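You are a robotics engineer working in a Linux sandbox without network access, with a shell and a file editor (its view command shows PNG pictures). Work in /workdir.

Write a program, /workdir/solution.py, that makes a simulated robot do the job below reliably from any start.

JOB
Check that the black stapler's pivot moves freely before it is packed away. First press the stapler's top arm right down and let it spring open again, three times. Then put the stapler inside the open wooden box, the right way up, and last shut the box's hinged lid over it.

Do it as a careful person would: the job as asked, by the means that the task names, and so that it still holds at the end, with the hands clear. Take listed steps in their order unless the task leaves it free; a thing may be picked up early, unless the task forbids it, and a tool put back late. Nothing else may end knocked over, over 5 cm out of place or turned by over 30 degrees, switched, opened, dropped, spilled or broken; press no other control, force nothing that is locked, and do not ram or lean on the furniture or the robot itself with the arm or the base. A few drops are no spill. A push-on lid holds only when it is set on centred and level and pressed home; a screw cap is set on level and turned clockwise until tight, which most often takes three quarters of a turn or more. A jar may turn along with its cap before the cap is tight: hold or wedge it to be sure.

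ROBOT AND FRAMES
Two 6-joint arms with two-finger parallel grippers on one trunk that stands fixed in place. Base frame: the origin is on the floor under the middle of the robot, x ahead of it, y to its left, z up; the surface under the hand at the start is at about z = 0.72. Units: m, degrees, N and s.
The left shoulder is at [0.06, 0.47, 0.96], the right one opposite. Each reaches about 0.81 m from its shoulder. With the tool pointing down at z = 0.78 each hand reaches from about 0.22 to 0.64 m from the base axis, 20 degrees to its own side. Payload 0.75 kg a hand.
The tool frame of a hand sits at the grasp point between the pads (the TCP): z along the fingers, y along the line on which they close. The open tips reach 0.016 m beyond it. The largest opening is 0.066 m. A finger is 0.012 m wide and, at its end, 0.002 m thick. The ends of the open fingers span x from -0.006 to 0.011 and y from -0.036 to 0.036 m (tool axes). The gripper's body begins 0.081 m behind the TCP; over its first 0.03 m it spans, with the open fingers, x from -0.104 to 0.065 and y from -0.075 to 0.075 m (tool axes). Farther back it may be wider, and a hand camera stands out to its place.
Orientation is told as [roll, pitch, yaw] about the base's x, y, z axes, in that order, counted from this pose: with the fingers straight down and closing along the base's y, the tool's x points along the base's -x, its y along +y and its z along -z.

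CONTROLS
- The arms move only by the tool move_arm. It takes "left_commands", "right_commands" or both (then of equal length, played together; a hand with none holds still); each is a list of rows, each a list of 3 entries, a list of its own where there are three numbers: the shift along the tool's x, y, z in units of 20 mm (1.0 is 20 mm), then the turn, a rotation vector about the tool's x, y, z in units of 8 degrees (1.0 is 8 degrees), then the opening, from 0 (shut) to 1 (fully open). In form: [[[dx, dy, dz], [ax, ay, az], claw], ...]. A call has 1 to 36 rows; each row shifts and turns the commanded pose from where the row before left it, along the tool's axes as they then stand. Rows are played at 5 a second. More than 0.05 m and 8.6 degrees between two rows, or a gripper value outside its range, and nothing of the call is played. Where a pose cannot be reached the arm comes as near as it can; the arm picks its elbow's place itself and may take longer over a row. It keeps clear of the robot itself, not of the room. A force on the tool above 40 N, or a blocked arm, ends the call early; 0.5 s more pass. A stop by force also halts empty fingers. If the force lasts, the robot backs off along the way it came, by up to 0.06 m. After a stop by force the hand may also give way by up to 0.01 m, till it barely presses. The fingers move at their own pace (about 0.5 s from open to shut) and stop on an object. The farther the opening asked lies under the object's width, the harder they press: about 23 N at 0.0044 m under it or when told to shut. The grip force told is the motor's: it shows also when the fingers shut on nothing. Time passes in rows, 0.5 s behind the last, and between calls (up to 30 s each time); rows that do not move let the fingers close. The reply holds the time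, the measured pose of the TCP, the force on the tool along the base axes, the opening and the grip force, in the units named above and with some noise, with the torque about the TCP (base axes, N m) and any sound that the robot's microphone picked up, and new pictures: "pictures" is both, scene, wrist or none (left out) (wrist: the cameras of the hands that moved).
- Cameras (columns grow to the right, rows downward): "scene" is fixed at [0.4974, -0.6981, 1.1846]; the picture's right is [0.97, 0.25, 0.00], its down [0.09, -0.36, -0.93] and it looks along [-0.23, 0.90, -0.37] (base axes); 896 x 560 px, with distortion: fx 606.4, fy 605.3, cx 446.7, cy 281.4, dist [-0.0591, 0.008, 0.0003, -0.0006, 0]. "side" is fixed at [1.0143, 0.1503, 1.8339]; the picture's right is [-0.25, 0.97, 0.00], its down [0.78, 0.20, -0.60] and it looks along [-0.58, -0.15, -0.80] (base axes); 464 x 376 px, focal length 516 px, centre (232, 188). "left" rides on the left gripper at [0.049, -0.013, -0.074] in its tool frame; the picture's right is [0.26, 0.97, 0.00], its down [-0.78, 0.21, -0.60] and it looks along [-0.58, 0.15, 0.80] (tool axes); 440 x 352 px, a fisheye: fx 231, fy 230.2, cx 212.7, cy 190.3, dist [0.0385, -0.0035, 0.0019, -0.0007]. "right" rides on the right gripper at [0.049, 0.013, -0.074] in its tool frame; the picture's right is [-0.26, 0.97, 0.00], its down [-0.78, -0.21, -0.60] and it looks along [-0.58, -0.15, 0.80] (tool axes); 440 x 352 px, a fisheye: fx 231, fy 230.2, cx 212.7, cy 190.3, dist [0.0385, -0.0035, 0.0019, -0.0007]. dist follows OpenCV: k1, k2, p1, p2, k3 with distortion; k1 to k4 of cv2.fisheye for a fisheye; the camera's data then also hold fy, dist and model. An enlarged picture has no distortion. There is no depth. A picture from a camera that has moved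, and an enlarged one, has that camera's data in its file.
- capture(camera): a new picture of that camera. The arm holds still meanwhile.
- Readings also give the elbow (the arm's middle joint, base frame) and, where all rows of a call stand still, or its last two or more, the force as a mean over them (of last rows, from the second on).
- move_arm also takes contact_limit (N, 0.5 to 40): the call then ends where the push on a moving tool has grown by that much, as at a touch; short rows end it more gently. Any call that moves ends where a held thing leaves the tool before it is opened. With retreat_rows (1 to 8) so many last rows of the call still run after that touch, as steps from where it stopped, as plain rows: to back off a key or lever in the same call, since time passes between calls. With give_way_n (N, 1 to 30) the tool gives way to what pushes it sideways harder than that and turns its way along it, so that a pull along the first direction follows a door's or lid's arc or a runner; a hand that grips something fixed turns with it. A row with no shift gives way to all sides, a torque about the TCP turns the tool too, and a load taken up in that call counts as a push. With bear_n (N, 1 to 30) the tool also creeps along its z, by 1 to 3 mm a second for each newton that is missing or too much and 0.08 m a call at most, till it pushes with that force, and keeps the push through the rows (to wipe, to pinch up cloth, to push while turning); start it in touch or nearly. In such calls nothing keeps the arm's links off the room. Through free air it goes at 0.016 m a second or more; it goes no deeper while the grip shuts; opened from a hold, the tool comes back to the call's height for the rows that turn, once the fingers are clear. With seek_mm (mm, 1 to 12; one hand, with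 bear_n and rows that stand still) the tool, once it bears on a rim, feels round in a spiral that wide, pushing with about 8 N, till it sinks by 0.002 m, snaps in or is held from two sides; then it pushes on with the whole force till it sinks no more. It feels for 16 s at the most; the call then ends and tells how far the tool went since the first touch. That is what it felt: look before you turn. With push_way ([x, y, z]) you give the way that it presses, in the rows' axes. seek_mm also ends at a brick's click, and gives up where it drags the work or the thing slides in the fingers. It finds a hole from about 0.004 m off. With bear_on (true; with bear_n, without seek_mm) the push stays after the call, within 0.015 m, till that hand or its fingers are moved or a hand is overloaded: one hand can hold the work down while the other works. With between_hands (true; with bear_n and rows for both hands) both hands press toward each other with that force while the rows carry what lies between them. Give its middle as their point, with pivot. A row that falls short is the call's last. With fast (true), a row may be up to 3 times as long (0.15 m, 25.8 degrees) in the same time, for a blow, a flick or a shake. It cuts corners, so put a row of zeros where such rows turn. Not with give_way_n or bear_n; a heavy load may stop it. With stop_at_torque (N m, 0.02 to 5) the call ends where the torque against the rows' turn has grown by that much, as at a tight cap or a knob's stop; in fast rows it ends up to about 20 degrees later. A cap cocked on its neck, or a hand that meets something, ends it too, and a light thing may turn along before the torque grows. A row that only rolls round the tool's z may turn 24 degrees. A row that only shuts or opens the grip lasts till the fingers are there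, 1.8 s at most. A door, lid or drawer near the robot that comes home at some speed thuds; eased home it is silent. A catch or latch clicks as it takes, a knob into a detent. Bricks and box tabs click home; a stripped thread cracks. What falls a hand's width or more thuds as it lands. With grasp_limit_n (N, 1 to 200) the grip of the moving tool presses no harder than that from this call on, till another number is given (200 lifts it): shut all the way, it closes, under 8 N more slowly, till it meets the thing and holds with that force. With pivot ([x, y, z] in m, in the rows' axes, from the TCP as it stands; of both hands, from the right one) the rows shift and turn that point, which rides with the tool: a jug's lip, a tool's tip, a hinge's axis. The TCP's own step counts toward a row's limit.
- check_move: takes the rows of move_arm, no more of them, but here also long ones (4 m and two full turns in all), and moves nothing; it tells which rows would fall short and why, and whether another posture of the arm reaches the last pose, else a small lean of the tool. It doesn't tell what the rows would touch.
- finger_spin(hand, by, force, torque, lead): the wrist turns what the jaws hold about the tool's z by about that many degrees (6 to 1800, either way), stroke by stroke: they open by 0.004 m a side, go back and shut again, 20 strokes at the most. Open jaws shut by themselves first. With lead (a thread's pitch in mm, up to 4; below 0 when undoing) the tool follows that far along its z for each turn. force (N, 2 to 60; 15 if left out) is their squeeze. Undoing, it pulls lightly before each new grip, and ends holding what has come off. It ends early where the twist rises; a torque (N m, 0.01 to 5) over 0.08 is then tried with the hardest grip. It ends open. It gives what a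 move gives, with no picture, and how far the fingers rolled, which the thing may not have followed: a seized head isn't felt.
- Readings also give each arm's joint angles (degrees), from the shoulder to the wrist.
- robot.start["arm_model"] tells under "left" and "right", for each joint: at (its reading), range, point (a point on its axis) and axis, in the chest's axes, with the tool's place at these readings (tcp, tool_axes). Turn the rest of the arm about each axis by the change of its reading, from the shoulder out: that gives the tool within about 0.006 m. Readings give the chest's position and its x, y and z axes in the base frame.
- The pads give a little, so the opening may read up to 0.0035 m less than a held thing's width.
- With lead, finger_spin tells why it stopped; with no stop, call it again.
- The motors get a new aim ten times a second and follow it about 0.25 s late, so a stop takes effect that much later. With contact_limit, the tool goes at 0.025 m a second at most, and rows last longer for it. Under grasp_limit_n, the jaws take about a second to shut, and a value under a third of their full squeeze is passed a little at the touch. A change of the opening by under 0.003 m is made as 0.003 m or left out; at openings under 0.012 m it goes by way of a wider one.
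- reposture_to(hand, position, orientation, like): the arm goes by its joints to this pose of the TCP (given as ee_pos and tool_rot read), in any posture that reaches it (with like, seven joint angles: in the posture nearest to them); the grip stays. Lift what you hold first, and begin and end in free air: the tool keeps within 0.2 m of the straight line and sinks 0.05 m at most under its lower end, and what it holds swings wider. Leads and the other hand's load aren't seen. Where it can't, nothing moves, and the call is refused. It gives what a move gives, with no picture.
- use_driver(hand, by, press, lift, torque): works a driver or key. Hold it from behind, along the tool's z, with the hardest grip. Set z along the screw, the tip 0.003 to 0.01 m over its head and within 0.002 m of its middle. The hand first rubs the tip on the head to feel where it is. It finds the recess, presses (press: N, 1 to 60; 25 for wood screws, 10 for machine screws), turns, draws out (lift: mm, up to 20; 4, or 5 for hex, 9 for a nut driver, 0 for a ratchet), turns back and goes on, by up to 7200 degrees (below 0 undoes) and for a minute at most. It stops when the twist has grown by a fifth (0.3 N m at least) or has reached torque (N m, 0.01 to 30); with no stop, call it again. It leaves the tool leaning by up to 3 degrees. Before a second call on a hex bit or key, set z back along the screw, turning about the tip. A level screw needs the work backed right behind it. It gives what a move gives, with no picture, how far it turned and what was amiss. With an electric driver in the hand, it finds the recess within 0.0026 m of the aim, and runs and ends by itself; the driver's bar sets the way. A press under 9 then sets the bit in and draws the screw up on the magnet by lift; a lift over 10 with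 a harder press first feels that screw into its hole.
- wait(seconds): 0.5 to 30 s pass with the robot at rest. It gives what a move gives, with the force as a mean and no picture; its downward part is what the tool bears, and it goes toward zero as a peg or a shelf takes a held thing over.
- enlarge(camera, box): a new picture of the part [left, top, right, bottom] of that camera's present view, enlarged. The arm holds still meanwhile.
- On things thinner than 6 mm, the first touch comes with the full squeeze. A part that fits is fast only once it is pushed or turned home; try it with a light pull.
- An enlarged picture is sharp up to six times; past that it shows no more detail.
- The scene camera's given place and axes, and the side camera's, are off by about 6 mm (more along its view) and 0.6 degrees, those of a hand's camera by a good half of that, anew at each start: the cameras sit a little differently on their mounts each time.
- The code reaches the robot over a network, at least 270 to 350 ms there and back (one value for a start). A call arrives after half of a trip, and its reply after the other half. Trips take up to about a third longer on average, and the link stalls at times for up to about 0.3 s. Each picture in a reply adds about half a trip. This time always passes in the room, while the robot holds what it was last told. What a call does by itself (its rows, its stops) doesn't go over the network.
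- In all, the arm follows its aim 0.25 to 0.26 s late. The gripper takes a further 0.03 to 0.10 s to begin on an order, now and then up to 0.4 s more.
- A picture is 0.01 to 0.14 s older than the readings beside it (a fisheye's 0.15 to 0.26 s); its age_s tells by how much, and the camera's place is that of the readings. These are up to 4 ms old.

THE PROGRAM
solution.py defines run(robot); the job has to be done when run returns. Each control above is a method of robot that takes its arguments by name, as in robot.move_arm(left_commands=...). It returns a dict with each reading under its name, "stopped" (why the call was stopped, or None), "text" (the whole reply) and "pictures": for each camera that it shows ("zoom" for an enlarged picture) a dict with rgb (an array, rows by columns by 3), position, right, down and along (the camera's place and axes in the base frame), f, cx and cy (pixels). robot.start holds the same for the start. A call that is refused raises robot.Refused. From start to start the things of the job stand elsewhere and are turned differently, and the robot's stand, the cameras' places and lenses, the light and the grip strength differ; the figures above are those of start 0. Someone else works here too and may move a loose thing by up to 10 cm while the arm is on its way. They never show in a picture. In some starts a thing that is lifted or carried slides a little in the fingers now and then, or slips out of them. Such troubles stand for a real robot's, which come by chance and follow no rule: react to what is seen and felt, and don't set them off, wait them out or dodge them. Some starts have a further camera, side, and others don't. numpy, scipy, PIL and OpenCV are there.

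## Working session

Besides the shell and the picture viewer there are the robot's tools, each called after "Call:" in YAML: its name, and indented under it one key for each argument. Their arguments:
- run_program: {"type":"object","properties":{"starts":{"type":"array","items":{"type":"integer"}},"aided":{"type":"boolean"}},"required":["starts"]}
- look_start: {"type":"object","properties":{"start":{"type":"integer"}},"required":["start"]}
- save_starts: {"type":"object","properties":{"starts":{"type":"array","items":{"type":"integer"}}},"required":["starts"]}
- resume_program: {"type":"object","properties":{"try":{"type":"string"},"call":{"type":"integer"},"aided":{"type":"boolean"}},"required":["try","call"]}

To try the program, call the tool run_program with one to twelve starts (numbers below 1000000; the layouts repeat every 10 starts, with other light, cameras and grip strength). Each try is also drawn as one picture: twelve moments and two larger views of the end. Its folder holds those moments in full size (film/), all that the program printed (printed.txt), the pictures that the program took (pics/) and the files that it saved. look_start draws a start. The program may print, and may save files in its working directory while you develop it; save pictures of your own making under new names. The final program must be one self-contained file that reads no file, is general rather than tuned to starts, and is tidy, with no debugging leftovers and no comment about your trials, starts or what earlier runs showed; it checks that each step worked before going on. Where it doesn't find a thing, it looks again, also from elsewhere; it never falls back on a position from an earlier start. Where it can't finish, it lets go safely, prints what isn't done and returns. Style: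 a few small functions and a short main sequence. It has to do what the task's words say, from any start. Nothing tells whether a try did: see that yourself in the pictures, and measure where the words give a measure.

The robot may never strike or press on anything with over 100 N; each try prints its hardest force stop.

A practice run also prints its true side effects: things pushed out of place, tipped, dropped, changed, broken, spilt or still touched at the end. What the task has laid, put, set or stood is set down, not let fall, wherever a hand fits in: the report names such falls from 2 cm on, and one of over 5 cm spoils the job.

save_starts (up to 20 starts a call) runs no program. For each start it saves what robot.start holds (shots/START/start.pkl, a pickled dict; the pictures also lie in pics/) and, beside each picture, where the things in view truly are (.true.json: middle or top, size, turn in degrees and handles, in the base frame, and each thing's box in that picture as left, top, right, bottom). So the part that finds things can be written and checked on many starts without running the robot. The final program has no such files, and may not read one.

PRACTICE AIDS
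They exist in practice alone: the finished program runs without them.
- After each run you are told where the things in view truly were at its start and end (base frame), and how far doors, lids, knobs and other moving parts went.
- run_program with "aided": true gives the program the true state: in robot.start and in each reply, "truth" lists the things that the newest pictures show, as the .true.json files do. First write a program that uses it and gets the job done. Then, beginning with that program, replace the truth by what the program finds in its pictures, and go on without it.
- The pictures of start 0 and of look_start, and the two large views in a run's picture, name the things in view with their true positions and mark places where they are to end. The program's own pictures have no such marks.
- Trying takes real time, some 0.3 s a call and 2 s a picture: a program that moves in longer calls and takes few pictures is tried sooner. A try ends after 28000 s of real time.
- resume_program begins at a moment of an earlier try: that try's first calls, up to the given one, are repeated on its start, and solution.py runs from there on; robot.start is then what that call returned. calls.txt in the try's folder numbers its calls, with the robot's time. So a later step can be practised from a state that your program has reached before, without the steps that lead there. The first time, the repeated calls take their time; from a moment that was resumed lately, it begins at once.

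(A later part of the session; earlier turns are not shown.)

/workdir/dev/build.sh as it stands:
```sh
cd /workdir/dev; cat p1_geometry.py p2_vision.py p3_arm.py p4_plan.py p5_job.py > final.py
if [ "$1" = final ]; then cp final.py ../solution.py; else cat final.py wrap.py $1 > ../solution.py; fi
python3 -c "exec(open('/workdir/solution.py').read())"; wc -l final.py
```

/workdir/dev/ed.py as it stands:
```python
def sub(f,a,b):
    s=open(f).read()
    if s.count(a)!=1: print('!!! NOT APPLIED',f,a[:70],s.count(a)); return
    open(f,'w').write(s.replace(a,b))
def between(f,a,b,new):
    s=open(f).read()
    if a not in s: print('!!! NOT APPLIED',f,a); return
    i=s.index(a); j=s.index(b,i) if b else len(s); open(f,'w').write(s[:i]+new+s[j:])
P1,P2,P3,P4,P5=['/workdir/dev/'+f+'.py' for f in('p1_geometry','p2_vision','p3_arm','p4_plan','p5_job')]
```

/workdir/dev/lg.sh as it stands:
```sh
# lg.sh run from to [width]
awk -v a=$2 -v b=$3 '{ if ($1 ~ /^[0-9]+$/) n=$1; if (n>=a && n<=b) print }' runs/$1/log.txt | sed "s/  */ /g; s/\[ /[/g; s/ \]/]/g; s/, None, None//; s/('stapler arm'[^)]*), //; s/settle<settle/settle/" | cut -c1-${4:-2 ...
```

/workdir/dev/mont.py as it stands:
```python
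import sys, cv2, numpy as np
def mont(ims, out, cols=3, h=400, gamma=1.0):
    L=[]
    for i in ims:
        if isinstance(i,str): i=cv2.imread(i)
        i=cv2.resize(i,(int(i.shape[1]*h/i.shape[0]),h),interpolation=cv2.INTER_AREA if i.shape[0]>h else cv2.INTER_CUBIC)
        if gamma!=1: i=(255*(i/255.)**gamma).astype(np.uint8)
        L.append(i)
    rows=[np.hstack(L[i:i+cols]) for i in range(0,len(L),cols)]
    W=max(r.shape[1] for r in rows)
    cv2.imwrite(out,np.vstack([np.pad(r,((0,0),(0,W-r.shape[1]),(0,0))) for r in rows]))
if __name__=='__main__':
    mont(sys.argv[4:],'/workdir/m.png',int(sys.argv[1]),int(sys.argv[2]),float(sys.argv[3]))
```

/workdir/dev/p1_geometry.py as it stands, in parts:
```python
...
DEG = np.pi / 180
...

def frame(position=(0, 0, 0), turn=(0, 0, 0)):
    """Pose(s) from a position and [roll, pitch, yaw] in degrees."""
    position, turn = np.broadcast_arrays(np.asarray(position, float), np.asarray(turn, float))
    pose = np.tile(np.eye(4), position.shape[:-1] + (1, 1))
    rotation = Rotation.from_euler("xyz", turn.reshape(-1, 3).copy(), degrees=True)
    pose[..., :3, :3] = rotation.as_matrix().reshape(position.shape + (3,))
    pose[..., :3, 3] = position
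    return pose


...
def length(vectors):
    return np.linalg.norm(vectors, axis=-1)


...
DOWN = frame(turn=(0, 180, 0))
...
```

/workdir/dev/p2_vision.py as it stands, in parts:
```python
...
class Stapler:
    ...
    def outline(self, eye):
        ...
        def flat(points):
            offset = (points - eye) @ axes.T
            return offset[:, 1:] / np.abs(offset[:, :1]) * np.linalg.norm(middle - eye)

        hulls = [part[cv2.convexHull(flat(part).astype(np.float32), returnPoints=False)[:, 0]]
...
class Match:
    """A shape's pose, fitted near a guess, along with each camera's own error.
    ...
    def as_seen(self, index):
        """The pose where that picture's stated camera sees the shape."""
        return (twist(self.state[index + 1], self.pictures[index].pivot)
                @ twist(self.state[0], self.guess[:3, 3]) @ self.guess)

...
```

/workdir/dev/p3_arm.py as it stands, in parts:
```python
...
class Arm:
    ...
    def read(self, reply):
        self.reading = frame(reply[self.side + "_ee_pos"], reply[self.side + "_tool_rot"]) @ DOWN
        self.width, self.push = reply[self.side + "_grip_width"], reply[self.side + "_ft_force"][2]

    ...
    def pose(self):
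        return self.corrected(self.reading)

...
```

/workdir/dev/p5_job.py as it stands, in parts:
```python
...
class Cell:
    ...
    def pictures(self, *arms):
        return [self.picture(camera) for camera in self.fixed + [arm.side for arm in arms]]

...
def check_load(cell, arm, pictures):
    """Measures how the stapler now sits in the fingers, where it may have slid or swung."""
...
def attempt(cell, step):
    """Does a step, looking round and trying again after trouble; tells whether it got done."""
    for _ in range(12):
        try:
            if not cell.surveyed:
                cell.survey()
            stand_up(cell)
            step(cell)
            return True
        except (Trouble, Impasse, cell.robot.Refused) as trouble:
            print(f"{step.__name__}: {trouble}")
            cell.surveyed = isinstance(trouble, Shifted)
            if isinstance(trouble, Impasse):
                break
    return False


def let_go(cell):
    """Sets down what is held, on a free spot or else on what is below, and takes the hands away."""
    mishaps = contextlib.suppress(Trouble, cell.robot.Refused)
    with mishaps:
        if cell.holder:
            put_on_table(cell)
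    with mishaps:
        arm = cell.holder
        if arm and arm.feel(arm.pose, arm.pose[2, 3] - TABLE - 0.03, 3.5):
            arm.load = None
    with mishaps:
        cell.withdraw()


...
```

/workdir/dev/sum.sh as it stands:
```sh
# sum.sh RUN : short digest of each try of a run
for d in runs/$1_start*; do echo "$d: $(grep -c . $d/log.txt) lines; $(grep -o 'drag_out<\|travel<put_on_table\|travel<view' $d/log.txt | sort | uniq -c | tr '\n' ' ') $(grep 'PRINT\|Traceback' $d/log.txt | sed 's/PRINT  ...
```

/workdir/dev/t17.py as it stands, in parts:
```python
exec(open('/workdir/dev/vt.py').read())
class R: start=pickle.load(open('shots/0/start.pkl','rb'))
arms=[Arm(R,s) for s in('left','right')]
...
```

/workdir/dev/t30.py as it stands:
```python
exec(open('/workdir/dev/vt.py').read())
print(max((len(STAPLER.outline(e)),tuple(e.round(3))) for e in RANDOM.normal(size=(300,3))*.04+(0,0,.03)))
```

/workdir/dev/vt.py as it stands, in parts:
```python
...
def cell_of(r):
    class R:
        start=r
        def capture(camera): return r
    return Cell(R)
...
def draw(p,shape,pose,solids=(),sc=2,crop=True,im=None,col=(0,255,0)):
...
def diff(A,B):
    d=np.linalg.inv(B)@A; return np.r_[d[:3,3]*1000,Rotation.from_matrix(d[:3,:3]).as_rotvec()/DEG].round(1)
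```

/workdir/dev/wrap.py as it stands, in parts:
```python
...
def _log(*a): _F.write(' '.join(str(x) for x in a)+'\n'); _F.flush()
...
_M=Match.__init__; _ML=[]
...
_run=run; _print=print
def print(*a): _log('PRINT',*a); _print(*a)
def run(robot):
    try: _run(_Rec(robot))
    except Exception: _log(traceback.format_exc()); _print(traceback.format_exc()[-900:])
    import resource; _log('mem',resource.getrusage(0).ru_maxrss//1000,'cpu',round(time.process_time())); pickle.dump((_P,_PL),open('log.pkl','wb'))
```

View /workdir/m.png

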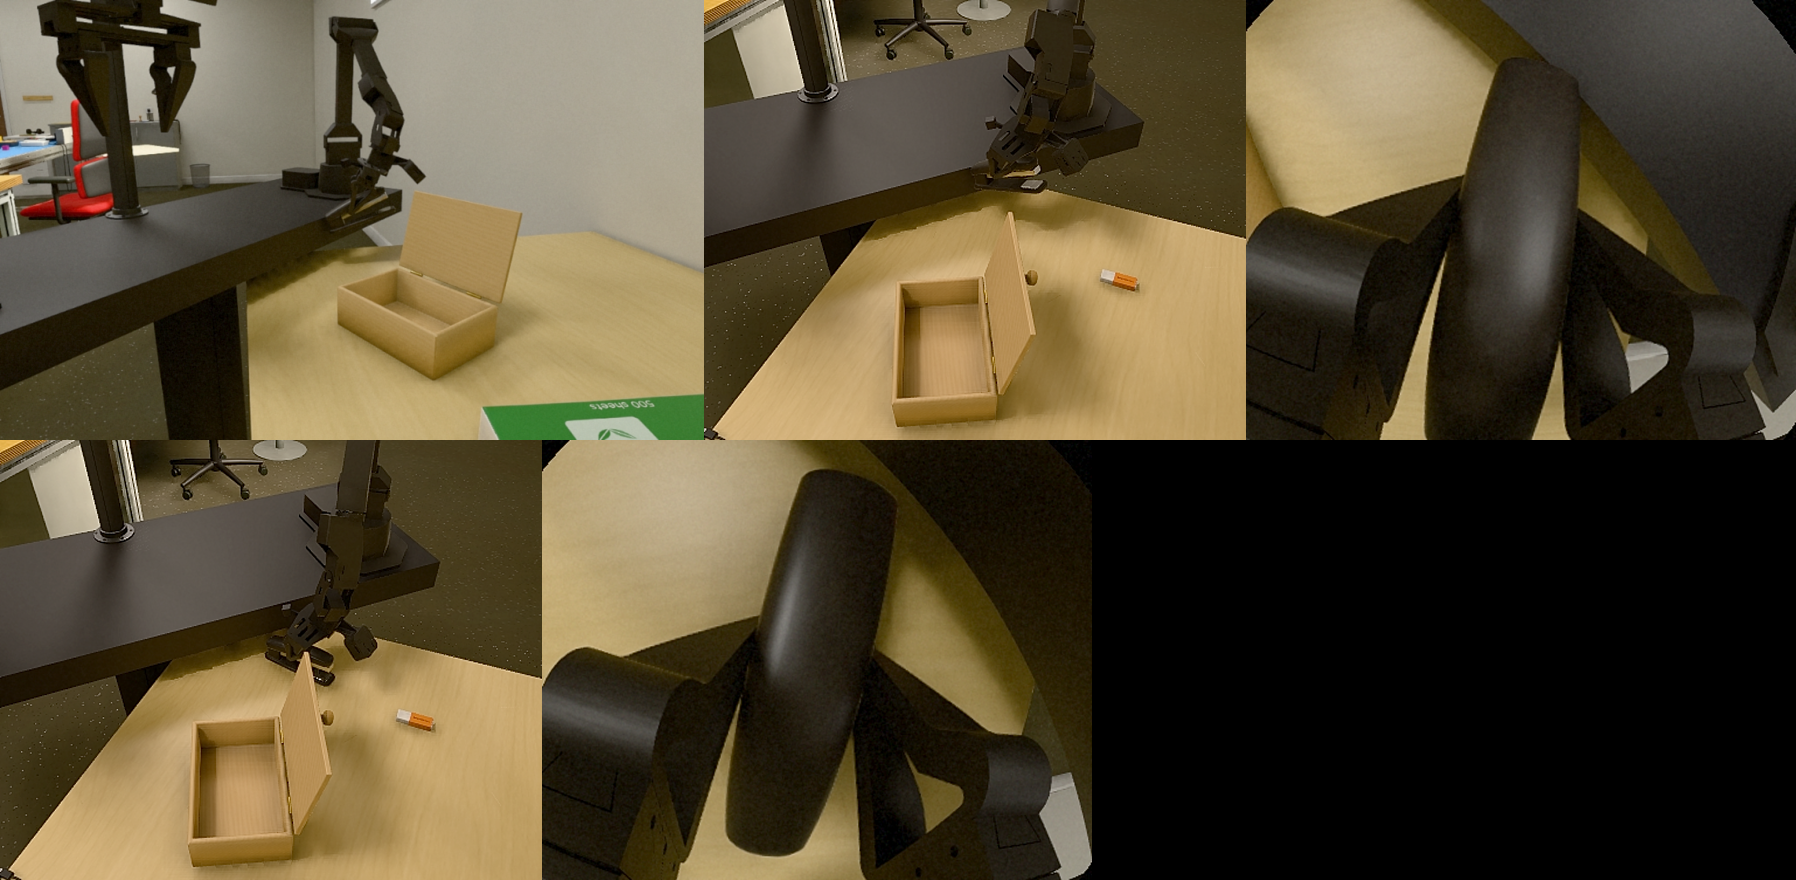

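```bash
cd /workdir; export OMP_NUM_THREADS=1 OPENBLAS_NUM_THREADS=1; cat > dev/t29.py <<'E'
import sys,re,glob,pickle,numpy as np
arr=lambda l,k=0:np.array(re.findall(r'\[([^\]]*)\]',l)[k].split(),float)
for run in sys.argv[1:]:
  for d in sorted(glob.glob(f'runs/{run}_start*')):
    L=open(d+'/log.txt').read().split('\n')
    try: P=dict(pickle.load(open(d+'/log.pkl','rb'))[0])
    except Exception: continue
    def hand(n,yaw):
        c=list(P[n]['pictures'].values())[0]; z=.8*np.array(c['along'])-.6*np.array(c['down']); a=np.radians(yaw)
        return np.degrees(np.arctan2(-(z[0]*np.cos(a)+z[1]*np.sin(a)),-z[2]))
    for i,l in enumerate(L):
        if 'lift<pick_up' in l:
            w0=[x for x in L[:i] if 'grip<' in x][-1]; pos=arr(w0.split(' at ')[1])
            l0=[x for x in L[:i] if 'SEE stapler' in x][-1]; s0=arr(l0); a=np.radians(s0[5]); off=pos-s0[:3]; h0=hand(int(l0.split()[0]),s0[5]); sw=[]
            for x in L[i:]:
                if 'release' in x or 'PRINT' in x: break
                if 'SEE stapler' in x: s=arr(x); sw.append(round(s[4]-hand(int(x.split()[0]),s[5])+h0))
            print(d[5:],f"along {1000*(off[0]*np.cos(a)+off[1]*np.sin(a)):5.1f} h {1000*off[2]:4.1f} lean {h0:4.0f} w {w0.split(' w ')[1].split()[0]}->{l.split(' w ')[1].split()[0]} swing",sw)
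E
python3 dev/t29.py 014 015 016 017 018 020 021 026 027
```

```text
014_start23 along   1.0 h 44.5 lean   27 w 0.0349->0.0349 swing [2, -4]
014_start24 along  -2.4 h 44.0 lean  -16 w 0.0349->0.0349 swing [-4, -3, -5]
014_start26 along   1.3 h 46.6 lean   26 w 0.0347->0.0347 swing [1, 1, 3]
014_start27 along  14.2 h 43.2 lean   33 w 0.0347->0.0348 swing [-1, 0, 9]
014_start28 along   4.1 h 43.6 lean   17 w 0.0349->0.0349 swing [-1, -2, 1]
015_start25 along -15.7 h 48.0 lean  -23 w 0.0353->0.0353 swing [-1, 4, 10]
015_start27 along   1.6 h 44.1 lean  -20 w 0.033->0.033 swing [-2, -7, -2]
015_start29 along -16.5 h 44.5 lean  -24 w 0.0324->0.0324 swing [-1, -1, -3]
015_start31 along  -1.8 h 43.7 lean   20 w 0.0321->0.0321 swing [1, -2, 3]
015_start32 along -15.8 h 45.5 lean  -23 w 0.0325->0.0325 swing [0, -5, -2]
016_start30 along  -1.8 h 44.2 lean  -16 w 0.0348->0.0348 swing [-2, -1]
016_start30 along   2.7 h 44.3 lean  -24 w 0.0343->0.0 swing []
016_start30 along   2.8 h 42.6 lean  -18 w 0.0341->0.0341 swing [-3, -4]
017_start33 along   0.2 h 43.7 lean   27 w 0.0323->0.0323 swing [2]
017_start34 along  -2.7 h 43.5 lean  -16 w 0.0328->0.0327 swing [-2, -4]
017_start35 along   0.5 h 43.3 lean  -22 w 0.035->0.035 swing [2, 4]
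017_start36 along   2.1 h 44.8 lean   27 w 0.035->0.035 swing [3]
017_start37 along   0.1 h 43.6 lean   28 w 0.0331->0.0331 swing [0, -1]
017_start38 along  -1.6 h 43.7 lean   17 w 0.0323->0.0323 swing [-1, -3]
018_start36 along   3.4 h 45.0 lean   27 w 0.035->0.035 swing [1, 1]
018_start40 along -13.6 h 45.5 lean  -31 w 0.0336->0.0335 swing [4, 3]
018_start43 along  -0.2 h 43.9 lean   28 w 0.0322->0.0322 swing [4]
018_start46 along   3.7 h 36.9 lean   26 w 0.032->0.032 swing [1, 2]
018_start50 along -12.1 h 46.8 lean  -37 w 0.035->0.035 swing [-1]
018_start56 along   1.6 h 45.8 lean   28 w 0.0348->0.0348 swing [1, 3]
020_start41 along  -1.9 h 43.4 lean   20 w 0.0321->0.0321 swing [-1, 2]
020_start42 along -14.8 h 47.6 lean  -26 w 0.0325->0.0325 swing [-2, -6]
020_start44 along  -3.0 h 43.9 lean  -16 w 0.0328->0.0328 swing [-1, -3]
020_start45 along -15.9 h 43.6 lean  -23 w 0.0351->0.0349 swing [6]
020_start47 along  -1.7 h 44.5 lean   27 w 0.0316->0.0316 swing [0, -2]
020_start60 along   0.0 h 43.6 lean  -26 w 0.0324->0.0324 swing [-1, -2]
021_start48 along   2.0 h 44.4 lean  -19 w 0.0331->0.0331 swing [2]
021_start49 along -15.1 h 45.8 lean  -19 w 0.033->0.0184 swing []
021_start51 along  -2.6 h 43.6 lean   20 w 0.0317->0.0317 swing [-4, 4]
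021_start52 along -14.9 h 45.4 lean  -23 w 0.0323->0.0323 swing [-1, -7]
021_start53 along   0.8 h 44.6 lean   28 w 0.0329->0.0329 swing [-1, 3]
021_start54 along  -1.2 h 43.8 lean  -23 w 0.0328->0.0328 swing [12, 9]
026_start49 along   6.2 h 44.2 lean   18 w 0.033->0.035 swing [8, 8]
027_start100 along   7.9 h 42.5 lean  -26 w 0.0331->0.0331 swing [-1, -2]
027_start101 along   8.9 h 43.3 lean   14 w 0.0322->0.0322 swing [-4, -2]
027_start102 along   7.4 h 44.0 lean  -25 w 0.0322->0.0322 swing [-1, -6]
027_start103 along   6.5 h 42.6 lean   28 w 0.0321->0.0333 swing [22, 22]
027_start103 along   6.9 h 42.8 lean   23 w 0.0324->0.0324 swing [1]
027_start104 along   7.6 h 42.5 lean  -23 w 0.0329->0.0331 swing [19]
027_start105 along  10.7 h 42.7 lean   23 w 0.0331->0.0331 swing [-1, -6]
```

```bash
cd /workdir; ls -d runs/022* runs/023* runs/024*; cat runs/022*/printed.txt | cut -c1-170 | head -40
```

```text
runs/022_start1
runs/023_start49
runs/024_start49
along 0.0 N 200 w 0.0322 tilt 2 [0.753, 0.787] pivot z 0.778 centre z 0.77
along 0.0 N 8 w 0.0325 tilt 2 [0.754, 0.788] pivot z 0.779 centre z 0.771
along 0.0 N 5 w 0.0325 tilt 5 [0.749, 0.794] pivot z 0.775 centre z 0.771
along 0.0 N 4 w 0.0325 tilt 5 [0.749, 0.794] pivot z 0.775 centre z 0.771
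along 0.0 N 3 w 0.0325 tilt 5 [0.749, 0.794] pivot z 0.775 centre z 0.772
along 0.0 N 2.5 w 0.0325 tilt 5 [0.75, 0.794] pivot z 0.776 centre z 0.772
along 0.0 N 2 w 0.0325 tilt 5 [0.75, 0.795] pivot z 0.776 centre z 0.772
along 0.0 N 1.5 w 0.0325 tilt 5 [0.75, 0.795] pivot z 0.776 centre z 0.773
along 0.008 N 200 w 0.0322 tilt 4 [0.751, 0.786] pivot z 0.777 centre z 0.768
along 0.008 N 8 w 0.0325 tilt 4 [0.751, 0.787] pivot z 0.777 centre z 0.769
along 0.008 N 5 w 0.0328 tilt 4 [0.752, 0.787] pivot z 0.778 centre z 0.769
along 0.008 N 4 w 0.0328 tilt 4 [0.752, 0.787] pivot z 0.778 centre z 0.77
along 0.008 N 3 w 0.0328 tilt 4 [0.752, 0.788] pivot z 0.778 centre z 0.77
along 0.008 N 2.5 w 0.0328 tilt 4 [0.751, 0.789] pivot z 0.776 centre z 0.77
along 0.008 N 2 w 0.0328 tilt 4 [0.75, 0.79] pivot z 0.776 centre z 0.77
along 0.008 N 1.5 w 0.0328 tilt 4 [0.751, 0.791] pivot z 0.776 centre z 0.771
along -0.008 N 200 w 0.0325 tilt 4 [0.752, 0.789] pivot z 0.779 centre z 0.77
along -0.008 N 8 w 0.0328 tilt 4 [0.752, 0.789] pivot z 0.78 centre z 0.771
along -0.008 N 5 w 0.0328 tilt 4 [0.753, 0.789] pivot z 0.78 centre z 0.771
along -0.008 N 4 w 0.0328 tilt 4 [0.754, 0.789] pivot z 0.78 centre z 0.771
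along -0.008 N 3 w 0.0328 tilt 4 [0.754, 0.789] pivot z 0.78 centre z 0.772
along -0.008 N 2.5 w 0.033 tilt 28 [0.723, 0.823] pivot z 0.753 centre z 0.773
along -0.008 N 2 w 0.033 tilt 28 [0.724, 0.824] pivot z 0.753 centre z 0.774
along -0.008 N 1.5 w 0.033 tilt 28 [0.724, 0.824] pivot z 0.753 centre z 0.774
```

```bash
cd /workdir; export OMP_NUM_THREADS=1 OPENBLAS_NUM_THREADS=1; cat > /tmp/e.py <<'E'
exec(open('dev/ed.py').read())
sub(P2,"""            return offset[:, 1:] / np.abs(offset[:, :1]) * np.linalg.norm(middle - eye)
""","""            return offset[:, 1:] / np.maximum(np.abs(offset[:, :1]), 0.02) * length(middle - eye)
""")
sub(P5,"""        except (Trouble, Impasse, cell.robot.Refused) as trouble:
""","""        except Exception as trouble:
""")
sub(P5,"""    mishaps = contextlib.suppress(Trouble, cell.robot.Refused)
""","""    mishaps = contextlib.suppress(Exception)
""")
sub('dev/wrap.py',"def print(*a): _log('PRINT',*a); _print(*a)","""def print(*a):
    import sys
    _log('PRINT',*a); _print(*a)
    if sys.exc_info()[0] and not issubclass(sys.exc_info()[0],(Trouble,Impasse)): _log(traceback.format_exc())""")
E
python3 /tmp/e.py; python3 dev/t30.py
cat > dev/t31.py <<'E'
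# replay check_load right after the lift:  t31.py RUN_startN ...
exec(open('/workdir/dev/vt.py').read()); import re
arr=lambda l,k=0:np.array(re.findall(r'\[([^\]]*)\]',l)[k].split(),float)
def toolof(c,side):
    s=1 if side=='left' else -1
    A=np.array([[.26*s,.97,0],[-.78,.21*s,-.6],[-.58,.15*s,.8]]); u,_,v=np.linalg.svd(A); A=u@v
    W=np.array([c['right'],c['down'],c['along']]); u,_,v=np.linalg.svd(W.T@A); T=np.eye(4); T[:3,:3]=u@v
    T[:3,3]=np.array(c['position'])-T[:3,:3]@(.049,-.013*s,-.074); return T
ims=[]
for d in sys.argv[1:]:
    L=open(f'runs/{d}/log.txt').read().split('\n'); P=dict(pickle.load(open(f'runs/{d}/log.pkl','rb'))[0])
    i=[k for k,l in enumerate(L) if 'lift<pick_up' in l][0]; n=int(L[i].split()[0]); side={'l':'left','r':'right'}[L[i].split()[2]]
    l0=[x for x in L[:i] if 'SEE stapler' in x][-1]; s0=arr(l0); err=np.array(re.findall(r'\[([^\]]*)\]',l0)[-1].split(),float)
    b=arr([x for x in L[:i] if 'SEE box' in x][-1]); r=pickle.load(open('shots/0/start.pkl','rb')); r['pictures']={}
    for k in (1,2,3):
        if n+k in P: r['pictures'].update(P[n+k]['pictures'])
    c=cell_of(r); a=c.arms[side=='right']; a.error=err[:6]*np.r_[[DEG]*3,[.001]*3]; a.eye_lift=err[6]/1000; a.doubt=np.repeat((1.5*DEG,.003),3); a.width=.033
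    c.arms[side=='left'].reading=frame((.2,-a.shoulder[1]*1.4,1.06))@DOWN
    c.box.pose=frame(b[:3],b[3:]); a.reading=toolof(P[n-1]['pictures'][side],side); a.load=np.linalg.inv(a.pose)@frame(s0[:3],s0[3:]); load=a.load
    a.reading=toolof(r['pictures'][side],side); pics=c.pictures(a); ML=[]; _M=Match.__init__
    def mi(s,*x,**k): _M(s,*x,**k); ML.append(s)
    Match.__init__=mi; check_load(c,a,pics); Match.__init__=_M
    print(d,'accepted',a.load is not load)
    for m in sorted(ML,key=lambda m:-m.evidence)[:3]+ML[:1]: print('   ',diff(m.pose,a.pose@load),m.scores.round(2),m.counts,round(m.score,2),round(m.evidence))
    m=max(ML,key=lambda m:m.evidence); ims+=[draw(p,m.shape,p0,m.solids,2,p.arm is None) for p,p0 in ((p,m.pose if a.load is not load else m.as_seen(i)) for i,p in enumerate(pics))]
mont(ims,'m.png',6,300)
E
python3 dev/t31.py 027_start104 027_start103 021_start48 020_start45 017_start33 018_start43
```

```text
(215, (np.float64(-0.052), np.float64(0.051), np.float64(0.049)))
027_start104 accepted False
    [-11.8   0.5   7.2  -2.   24.4  -0.2] [0.15 0.34 0.6 ] [97 76 72] 0.34 8
    [-11.8   0.3   5.   -1.7  20.8   1.1] [0.13 0.37 0.57] [134  73  74] 0.31 -3
    [-10.8  -0.2   4.5  -1.3  20.7   1.1] [0.12 0.37 0.57] [140  73  74] 0.3 -5
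    [-10.3   1.6   6.4  -0.4  12.   -1.5] [0.09 0.29 0.54] [144  67  74] 0.26 -23
027_start103 accepted True
    [-7.9  1.2 -4.9  1.3 21.   0. ] [0.31 0.61 0.63] [106  56  77] 0.48 42
    [-7.4  1.2 -6.7  2.  20.9 -0.1] [0.31 0.62 0.61] [107  56  79] 0.48 41
    [-6.8  1.6 -6.5  2.3 20.7 -0.1] [0.31 0.62 0.61] [107  56  79] 0.48 40
    [-4.9  0.6 -2.7 -1.1 18.8  1.8] [0.15 0.62 0.61] [79 55 77] 0.44 23
021_start48 accepted True
    [-0.  -4.2  1.6 -2.2 -0.1 -2.6] [0.23 0.55 0.65] [90 41 67] 0.43 25
    [ 0.3 -5.5 -1.4 -2.6 -0.  -2.5] [0.23 0.55 0.66] [90 41 66] 0.44 24
    [-14.9  -3.8  -9.2  -0.8  15.4 -10.5] [0.24 0.55 0.59] [114  35  71] 0.4 19
    [-0.  -4.2  1.6 -2.2 -0.1 -2.6] [0.23 0.55 0.65] [90 41 67] 0.43 25
020_start45 accepted False
    [-4.5  1.1 -2.7  0.5  1.  -0.3] [0.03 0.26 0.56] [64 72 88] 0.31 2
    [-2.4  1.4 -1.   0.7  0.3 -0.1] [0.03 0.26 0.56] [64 73 87] 0.31 2
    [-45.3   1.4  47.1  -0.5 114.    2.3] [0.2  0.3  0.37] [52 41 70] 0.29 -3
    [-2.4  1.4 -1.   0.7  0.3 -0.1] [0.03 0.26 0.56] [64 73 87] 0.31 2
017_start33 accepted False
    [ 1.6 -0.5  0.5 -0.2  1.4  0.5] [0.19 0.   0.55] [66  2 90] 0.39 14
    [ 0.4 -0.5  0.8 -0.2  1.1  0.5] [0.19 0.02 0.54] [66  2 90] 0.38 13
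    [-1.6 -1.1  3.5 -0.3  2.   0.4] [0.18 0.   0.54] [65  1 90] 0.39 11
    [ 0.4 -0.5  0.8 -0.2  1.1  0.5] [0.19 0.02 0.54] [66  2 90] 0.38 13
018_start43 accepted False
    [ 4.1  1.   0.   4.1 15.1  1.4] [0.16 0.42 0.55] [99 18 91] 0.35 8
    [1.4 0.5 0.5 3.5 7.9 0.1] [0.15 0.6  0.49] [105  16  97] 0.33 6
    [ 0.6 -1.2 -1.8 -1.4 -4.7  0.6] [0.13 0.59 0.56] [131  15  73] 0.3 -2
    [ 0.6 -1.2 -1.8 -1.4 -4.7  0.6] [0.13 0.59 0.56] [131  15  73] 0.3 -2
```

View /workdir/m.png

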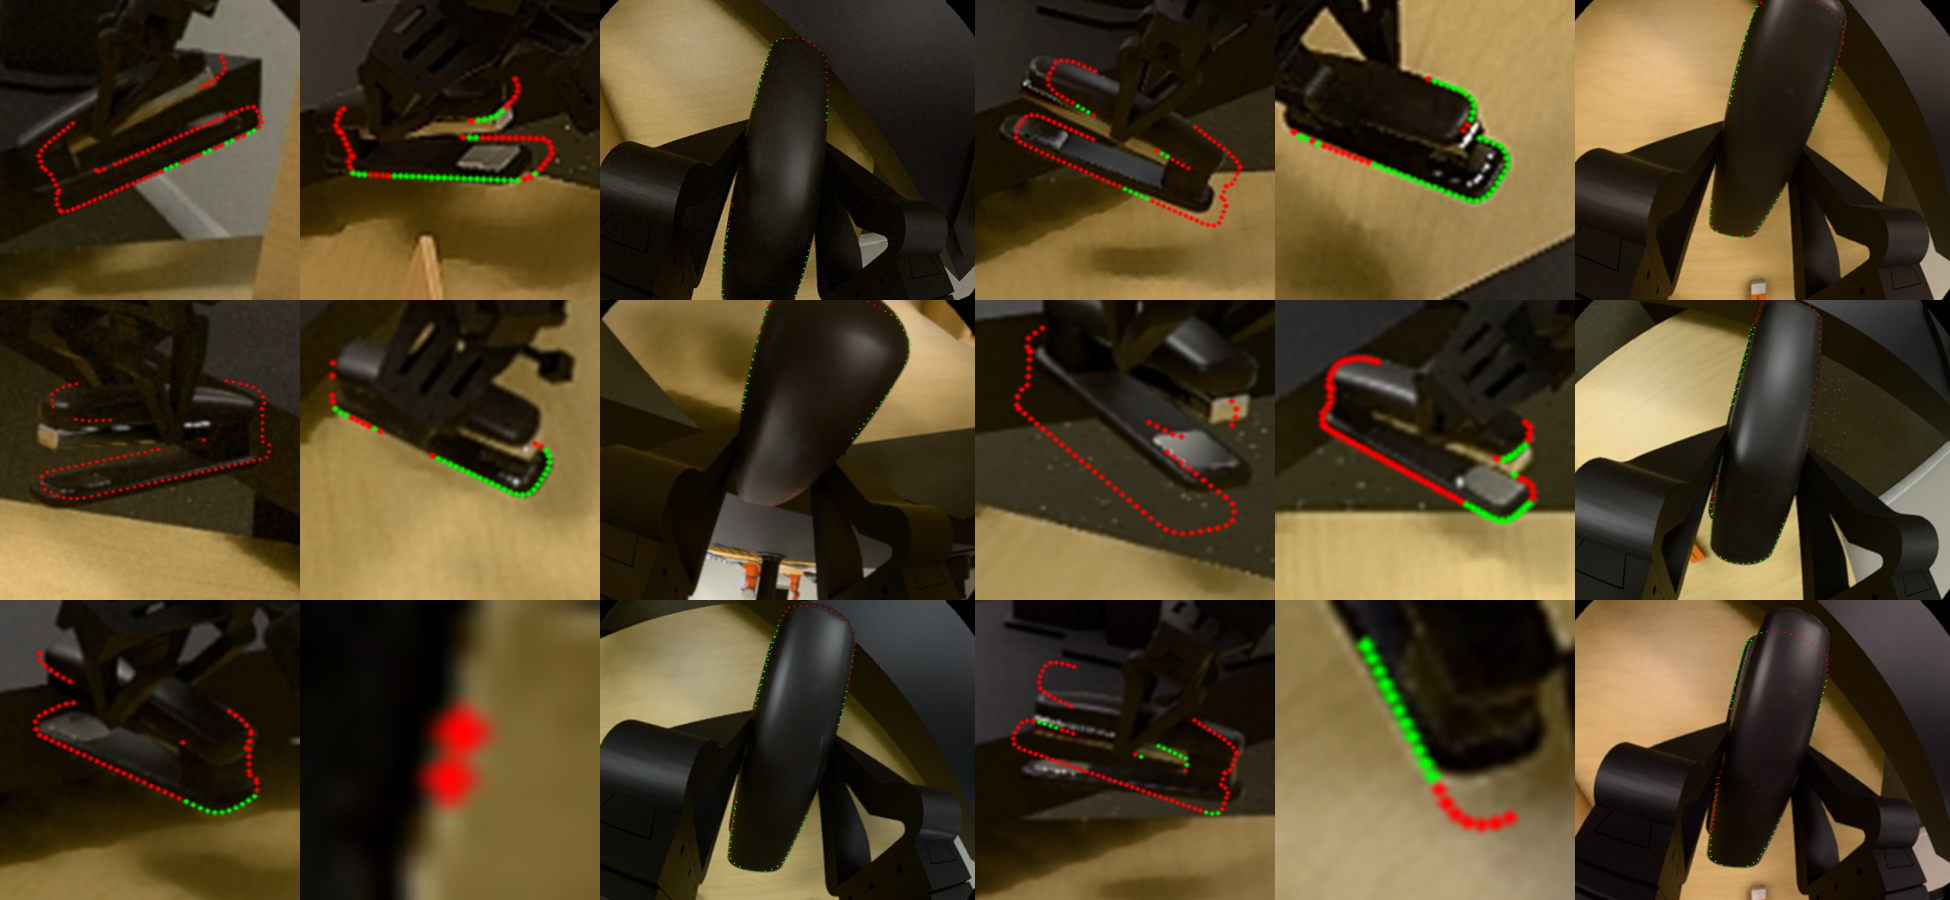

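```bash
cd /workdir; sh dev/build.sh
```

```text
1237 final.py
```

Call:
run_program:
  starts: [103,106,107,108,109,110]
  aided: false

```text
start 103: the program ran to its end; ended at 229 s after 147 calls; force stops 0; side effects: none; picture: runs/028_start103/film.png
truly, at the start (base frame, m): stapler arm middle [0.29, 0.184, 0.761], turned to -0.0 degrees (shut 0.0, open 9.0); stapler middle [0.289, 0.183, 0.736], turned 32.0 degrees; block box top [0.601, 0.086, 0.726], turned -104.0 degrees; block box lid middle [0.623, 0.176, 0.858], turned to 104.0 degrees (shut 0.0, open 104.0); eraser middle [0.448, 0.378, 0.726], turned -135.0 degrees
truly, at the end (base frame, m): stapler arm middle [0.592, 0.093, 0.767], turned to -0.0 degrees (shut 0.0, open 9.0); stapler middle [0.594, 0.093, 0.742], turned 174.0 degrees; block box top [0.601, 0.086, 0.726], turned -104.0 degrees; block box lid middle [0.601, 0.085, 0.792], turned to -0.0 degrees (shut 0.0, open 104.0); USB cable connector middle [0.452, -0.301, 0.723], turned -135.0 degrees; USB cable connector middle [0.528, -0.293, 0.723], turned 45.0 degrees; USB cable middle [0.53, -0.304, 0.722]; eraser middle [0.448, 0.378, 0.726], turned -135.0 degrees
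truly, parts that move: stapler arm turns from 0 (shut) to 9 (open) degrees: -0 at the start, -0 to 9 on the way, -0 at the end; block box lid turns from 0 (shut) to 104 (open) degrees: 104 at the start, -0 to 104 on the way, -0 at the end

start 106: the program ran to its end; ended at 228 s after 153 calls; force stops 0; side effects: none; picture: runs/028_start106/film.png
truly, at the start (base frame, m): stapler arm middle [0.362, 0.127, 0.761], turned to -0.0 degrees (shut 0.0, open 9.0); stapler middle [0.362, 0.129, 0.736], turned -96.0 degrees; block box top [0.561, -0.072, 0.726], turned -57.0 degrees; block box lid middle [0.511, 0.005, 0.858], turned to 104.0 degrees (shut 0.0, open 104.0); eraser middle [0.522, 0.327, 0.726], turned -135.0 degrees; block box middle [0.561, -0.072, 0.754], turned -57.0 degrees
truly, at the end (base frame, m): stapler arm middle [0.566, -0.068, 0.767], turned to -0.0 degrees (shut 0.0, open 9.0); stapler middle [0.567, -0.067, 0.742], turned -131.0 degrees; block box lid middle [0.562, -0.074, 0.792], turned to -0.0 degrees (shut 0.0, open 104.0); eraser middle [0.522, 0.327, 0.726], turned -135.0 degrees
truly, parts that move: stapler arm turns from 0 (shut) to 9 (open) degrees: -0 at the start, -0 to 9 on the way, -0 at the end; block box lid turns from 0 (shut) to 104 (open) degrees: 104 at the start, -0 to 104 on the way, -0 at the end

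start 107: the program ran to its end; ended at 244 s after 161 calls; force stops 0; side effects: none; picture: runs/028_start107/film.png
truly, at the start (base frame, m): stapler arm middle [0.367, 0.123, 0.761], turned to -0.0 degrees (shut 0.0, open 9.0); stapler middle [0.368, 0.124, 0.736], turned -148.0 degrees; block box top [0.438, -0.034, 0.726], turned -139.0 degrees; block box lid middle [0.507, 0.027, 0.858], turned to 104.0 degrees (shut 0.0, open 104.0); block box middle [0.438, -0.034, 0.754], turned -139.0 degrees; eraser middle [0.363, 0.293, 0.726], turned -135.0 degrees; USB cable connector middle [0.452, -0.301, 0.723], turned -135.0 degrees; USB cable connector middle [0.528, -0.293, 0.723], turned 45.0 degrees; USB cable middle [0.53, -0.304, 0.722]
truly, at the end (base frame, m): stapler arm middle [0.444, -0.042, 0.767], turned to -0.0 degrees (shut 0.0, open 9.0); stapler middle [0.445, -0.043, 0.742], turned 147.0 degrees; block box top [0.438, -0.034, 0.726], turned -139.0 degrees; block box lid middle [0.437, -0.035, 0.792], turned to -0.0 degrees (shut 0.0, open 104.0); eraser middle [0.363, 0.293, 0.726], turned -135.0 degrees; USB cable connector middle [0.452, -0.301, 0.723], turned -135.0 degrees
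truly, parts that move: stapler arm turns from 0 (shut) to 9 (open) degrees: -0 at the start, -0 to 9 on the way, -0 at the end; block box lid turns from 0 (shut) to 104 (open) degrees: 104 at the start, -0 to 104 on the way, -0 at the end
test_pivot: the stapler is not where it was

start 108: the program ran to its end; ended at 245 s after 155 calls; force stops 0; side effects: none; picture: runs/028_start108/film.png
truly, at the start (base frame, m): stapler arm middle [0.298, 0.153, 0.761], turned to -0.0 degrees (shut 0.0, open 9.0); stapler middle [0.299, 0.153, 0.736], turned -174.0 degrees; block box top [0.478, 0.007, 0.726], turned -158.0 degrees; block box lid middle [0.563, 0.041, 0.858], turned to 104.0 degrees (shut 0.0, open 104.0); block box middle [0.478, 0.007, 0.754], turned -158.0 degrees
truly, at the end (base frame, m): stapler arm middle [0.485, 0.012, 0.767], turned to -0.0 degrees (shut 0.0, open 9.0); stapler middle [0.484, 0.013, 0.742], turned -54.0 degrees; block box top [0.481, 0.01, 0.726], turned -160.0 degrees; block box lid middle [0.479, 0.009, 0.792], turned to -0.0 degrees (shut 0.0, open 104.0); eraser middle [0.444, 0.404, 0.726], turned -135.0 degrees; USB cable connector middle [0.523, -0.301, 0.723], turned -135.0 degrees
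truly, parts that move: stapler arm turns from 0 (shut) to 9 (open) degrees: -0 at the start, -0 to 9 on the way, -0 at the end; block box lid turns from 0 (shut) to 104 (open) degrees: 104 at the start, -0 to 104 on the way, -0 at the end

start 109: the program ran to its end; ended at 232 s after 145 calls; force stops 0; side effects: none; picture: runs/028_start109/film.png
truly, at the start (base frame, m): stapler arm middle [0.328, 0.13, 0.761], turned to -0.0 degrees (shut 0.0, open 9.0); stapler middle [0.327, 0.13, 0.736], turned -2.0 degrees; block box top [0.467, -0.015, 0.726], turned -116.0 degrees; block box lid middle [0.508, 0.067, 0.858], turned to 104.0 degrees (shut 0.0, open 104.0); block box middle [0.467, -0.015, 0.754], turned -116.0 degrees
truly, at the end (base frame, m): stapler arm middle [0.468, -0.009, 0.767], turned to -0.0 degrees (shut 0.0, open 9.0); stapler middle [0.467, -0.009, 0.742], turned -20.0 degrees; block box top [0.467, -0.012, 0.726], turned -118.0 degrees; block box lid middle [0.466, -0.013, 0.792], turned to -0.0 degrees (shut 0.0, open 104.0); eraser middle [0.453, 0.312, 0.726], turned -135.0 degrees
truly, parts that move: stapler arm turns from 0 (shut) to 9 (open) degrees: -0 at the start, -0 to 9 on the way, -0 at the end; block box lid turns from 0 (shut) to 104 (open) degrees: 104 at the start, -0 to 104 on the way, -0 at the end

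start 110: the program ran to its end; ended at 259 s after 173 calls; force stops 0; side effects: none; picture: runs/028_start110/film.png
truly, at the start (base frame, m): stapler arm middle [0.323, 0.076, 0.761], turned to -0.0 degrees (shut 0.0, open 9.0); stapler middle [0.322, 0.076, 0.736], turned 26.0 degrees; block box top [0.52, -0.011, 0.726], turned -67.0 degrees; block box lid middle [0.485, 0.073, 0.858], turned to 104.0 degrees (shut 0.0, open 104.0); block box middle [0.52, -0.011, 0.754], turned -67.0 degrees; eraser middle [0.432, 0.291, 0.726], turned -135.0 degrees; USB cable connector middle [0.487, -0.336, 0.723], turned -135.0 degrees; USB cable connector middle [0.563, -0.329, 0.723], turned 45.0 degrees; USB cable middle [0.566, -0.339, 0.722]
truly, at the end (base frame, m): stapler arm middle [0.518, -0.012, 0.767], turned to -0.0 degrees (shut 0.0, open 9.0); stapler middle [0.517, -0.012, 0.742], turned 22.0 degrees; block box lid middle [0.521, -0.013, 0.792], turned to -0.0 degrees (shut 0.0, open 104.0); eraser middle [0.432, 0.291, 0.726], turned -135.0 degrees; USB cable connector middle [0.487, -0.336, 0.723], turned -135.0 degrees; USB cable connector middle [0.563, -0.329, 0.723], turned 45.0 degrees; USB cable middle [0.566, -0.339, 0.722]
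truly, parts that move: stapler arm turns from 0 (shut) to 9 (open) degrees: -0 at the start, -0 to 9 on the way, -0 at the end; block box lid turns from 0 (shut) to 104 (open) degrees: 104 at the start, -0 to 104 on the way, -0 at the end
test_pivot: the stapler is not where it was
```

```bash
cd /workdir; sh dev/sum.sh 028; python3 dev/t29.py 028; sh dev/lg.sh 028_start108 108 160 170 | grep -v "feel<\|settled"; for d in runs/02[78]_start*; do echo -n "$d "; grep -B1 "lift<press_once" $d/log.txt | grep feel | sed 's/.*at \[[^ ]* *[^ ]* *\([0-9.]*\) *\].*F \[[^,]*,[^,]*, \([^]]*\)\].*/z \1 F \2;/' | tr '\n' ' '; echo; done
```

```text
runs/028_start103: 133 lines;    mem 223 cpu 46
runs/028_start106: 140 lines;    mem 222 cpu 45
runs/028_start107: 146 lines;  test_pivot: the stapler is not where it was|  mem 230 cpu 50
runs/028_start108: 141 lines;    mem 222 cpu 46
runs/028_start109: 131 lines;    mem 225 cpu 45
runs/028_start110: 159 lines;  test_pivot: the stapler is not where it was|  mem 233 cpu 52
028_start103 along   9.3 h 42.4 lean   28 w 0.0324->0.0324 swing [-3, 9]
028_start106 along  11.4 h 40.9 lean   27 w 0.0335->0.0335 swing [1, 0]
028_start107 along  13.4 h 43.2 lean   29 w 0.0316->0.0316 swing [0, 0]
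028_start108 along   8.3 h 42.7 lean  -24 w 0.0333->0.0333 swing [-2, 1]
028_start109 along   5.2 h 43.0 lean  -30 w 0.0322->0.0322 swing [-3, -2]
028_start110 along   9.2 h 38.8 lean  -29 w 0.0328->0.0339 swing [-17, -17]
108 t=149 l settle at [0.291 0.1448 0.764] lag [4.2 -3.5 5.4 -0.6 -0.8 0.1] F [2.1, -0.9, 4.8] w 0.0581 span 0.454 
109 t=151 l grip<take_hold at [0.291 0.1464 0.7627] lag [4.2 -1.8 4.1 -0.5 -0.6 0.2] F [2.2, -1.8, 2.5] w 0.0333 span 0.454 
112 SEE stapler [0.2993 0.1473 0.72 -0. -0. -172.8] [0.62 0.64 0.66] [76 41 54] ev 55 others [] [2.4 -3.2 1.3 1.8 0.2 1. -2.2]
113 t=157 l lift<pick_up at [0.2895 0.1502 0.8534] lag [-2.1 4.3 -16.4 1.5 1.1 -0.] F [-1.3, 1.4, -11.8] w 0.0333 span 0.461 
116 SEE stapler [0.2933 0.1544 0.8129 -4.9 -2.4 -172.9] [0.42 0.61 0.62] [85 54 65] ev 46 others [(46, 1), (46, 3), (46, 1), (45, 1), (45, 2), (25, 4)] [2.1 -3.1 -0.4 1.4
117 t=172 l travel<hover at [0.4815 0.0086 0.8494] lag [-1.1 3.7 -2.6 0.7 0.4 0.1] F [-17.5, 19.9, -1.0] w 0.0333 span 0.57 
120 SEE box [0.4737 0.0096 0.72 -0. 0. -158.6] [0.67 0.7 0.67] [149 170 35] ev 134 others [] [2.1 -3.1 -0.4 1.4 -2. 1.4 -3.8]
120 SEE stapler [0.4769 0.0214 0.8058 3.1 6.7 -58.7] [0.36 0.68 0.71] [46 41 65] ev 41 others [(41, 4), (39, 4), (36, 4), (35, 3), (8, 54), (6, 55)] [-1.6 -0.3 -0.2 2.1 1
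121 t=182 l settle at [0.4795 0.0082 0.8206] lag [-2. 5.6 -28.1 2.5 1.7 -0.1] F [20.8, -22.7, -8.4] w 0.0333 span 0.554 
122 t=184 l settle at [0.4814 0.0051 0.8442] lag [-1.1 4.3 -30.1 2.3 2. 0.2] F [9.1, -10.2, -10.5] w 0.0333 span 0.552 
123 t=185 l settle at [0.481 0.0061 0.8335] lag [0.5 -0.2 2.4 -0.1 0. -0.2] F [0.1, -1.9, 1.8] w 0.0333 span 0.55 
124 t=187 l settle at [0.4821 0.0073 0.821] lag [2. 0.9 2.9 0.1 -0.1 0.2] F [2.3, -1.9, 3.6] w 0.0333 span 0.549 
125 t=188 l settle at [0.4814 0.0062 0.8091] lag [2.9 0.8 4.1 0.1 -0.2 0.3] F [3.7, -4.4, 3.5] w 0.0333 span 0.548 
126 t=190 l settle at [0.4804 0.006 0.7959] lag [2.8 0.5 4. 0.3 -0.2 0.3] F [3.3, -3.8, 2.6] w 0.0333 span 0.547 
127 t=191 l settle at [0.4786 0.0043 0.7905] lag [1. -1.5 3.4 0.1 0.2 -0.2] F [3.4, -4.8, 3.4] w 0.0333 span 0.547 
135 t=200 l grip<release at [0.4811 0.0057 0.7716] lag [1.6 -2. 9.1 -0.1 -0.4 -0.2] F [-4.0, 4.4, 0.5] w 0.0451 span 0.546 
136 t=203 l lift<release at [0.4776 0.0091 0.8528] lag [-3.3 3.4 -25.8 1.7 1.7 -0.1] F [-1.8, 2.1, -7.6] w 0.0451 span 0.555 
137 t=205 l grip<release at [0.4782 0.0089 0.8539] lag [-2.7 3.2 -24.7 1.7 1.7 -0.1] F [6.6, -6.9, -5.7] w 0.0661 span 0.555 
140 SEE box [0.4802 0.0109 0.72 0. 0. -158.6] [0.72 0.74 0.39] [183 178 106] ev 163 others [] [-1.6 -0.3 -0.2 2.1 1.9 1.3 -4.8]
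140 SEE stapler [0.4807 0.0098 0.7265 0. -0. -51.7] [0.43 0.46 0.62] [46 44 80] ev 38 others [(23, 160), (-27, 112)] [-0.3 -0.7 -0.2 1.8 5. 1.4 -5.1]
141 t=215 l travel<hover at [0.535 0.1234 0.9761] lag [-0.1 -2.4 7.2 -0.5 -0.5 -0.1] F [4.4, -3.6, 7.3] w 0.0661 span 0.577 
144 SEE box [0.4769 0.0117 0.72 0. 0. -158.4] [0.75 0.76 0.78] [201 210 202] ev 280 others [] [-1. 1.4 -0.5 1.2 3.9 1.6 -1.4]
145 t=219 l settle at [0.532 0.1275 0.9429] lag [0.7 -1.8 -18.6 1.1 1.7 -0.1] F [25.5, -18.0, 3.0] w 0.0661 span 0.565 
146 t=220 l settle at [0.5309 0.1271 0.9692] lag [0.3 -1.5 -18.1 0.9 1.9 -0.2] F [23.7, -16.1, 4.4] w 0.0661 span 0.564 
148 t=230 l shut_lid<attempt at [0.4146 0.0678 0.8656] lag [0.3 -4.3 7.4 -0.6 0. -0.3] F [0.0, -1.7, 4.3] w 0.0644 span 0.449 
149 t=231 l settle at [0.4091 0.0688 0.8531] lag [0.3 -5.5 8. -1.2 -0.3 -0.1] F [1.6, -3.9, 4.5] w 0.0644 span 0.446 
150 t=232 l settle at [0.4083 0.0706 0.8449] lag [-0.5 -4.9 7.4 -0.8 -0.4 -0.2] F [-1.0, -0.8, 4.2] w 0.0644 span 0.446 
 !! heard: thud
151 t=236 l shut_lid<attempt at [0.3714 0.0592 0.8317] lag [2.7 0.6 -2.1 0.5 -0.3 -0.2] F [1.0, 0.0, -1.3] w 0.064 span 0.445 
152 t=238 l lift<shut_lid at [0.371 0.0625 0.8984] lag [-0.5 3.4 -15.1 1.8 0.6 -0.1] F [-0.3, 1.8, -8.7] w 0.064 span 0.446 
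153 t=243 l travel<park at [0.3008 0.2787 1.058] lag [0.8 -3.2 -1.9 0.5 0.3 -0.4] F [10.4, -9.4, 6.9] w 0.064 span 0.428 
155 SEE box [0.4976 0.0213 0.72 -0. -0. -161.3] [0.68 0.73] [113 113] ev 84 others [(-9, 15)]
mem 222 cpu 46
runs/027_start100 z 0.7781 F 18.2; z 0.7781 F 20.6; z 0.7777 F 18.3; 
runs/027_start101 z 0.7816 F 21.7; z 0.7824 F 23.2; z 0.7827 F 15.8; 
runs/027_start102  36 t=59 r feel<press_once at [ 0.3225 -0.0662  0.7823] lag [ 7.   1.1 13.4  0.5 -1.3  0. ] F [-3.0, -5.1, 20.3] w 0.0107 span 0.445   63 t=93 r feel<press_once at [ 0.321  -0.0722  0.783 ] lag [ 6.2 -0.1 11.8  0.3 -0.8 -0. ] F [-1.1, -4.8, 17.4] w 0.0107 span 0.467   88 t=123 r feel<press_once at [ 0.32   -0.073   0.7829] lag [ 7.3  1.4 13.7  0.6 -1.3 -0.2] F [0.5, -0.8, 20.5] w 0.0112 span 0.463  
runs/027_start103 z 0.781 F 19.3; z 0.7806 F 24.6; z 0.7809 F 24.4; 
runs/027_start104 z 0.7782 F 20.1; z 0.7779 F 24.0; z 0.778 F 25.2; 
runs/027_start105 z 0.7789 F 17.6; z 0.7784 F 20.6; z 0.7785 F 21.0; 
runs/028_start103 z 0.781 F 18.7; z 0.7811 F 24.9; z 0.781 F 22.6; 
runs/028_start106 z 0.7787 F 19.5; z 0.7791 F 17.5; z 0.7788 F 20.0; 
runs/028_start107 z 0.7813 F 17.9; z 0.7814 F 18.5; z 0.7817 F 20.8; 
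runs/028_start108 z 0.7805 F 19.0; z 0.7801 F 19.5; z 0.7804 F 21.3; 
runs/028_start109 z 0.7805 F 21.3; z 0.7797 F 22.0; z 0.7798 F 20.3; 
runs/028_start110 z 0.778 F 21.2; z 0.7779 F 22.7; z 0.7781 F 22.0; 
```

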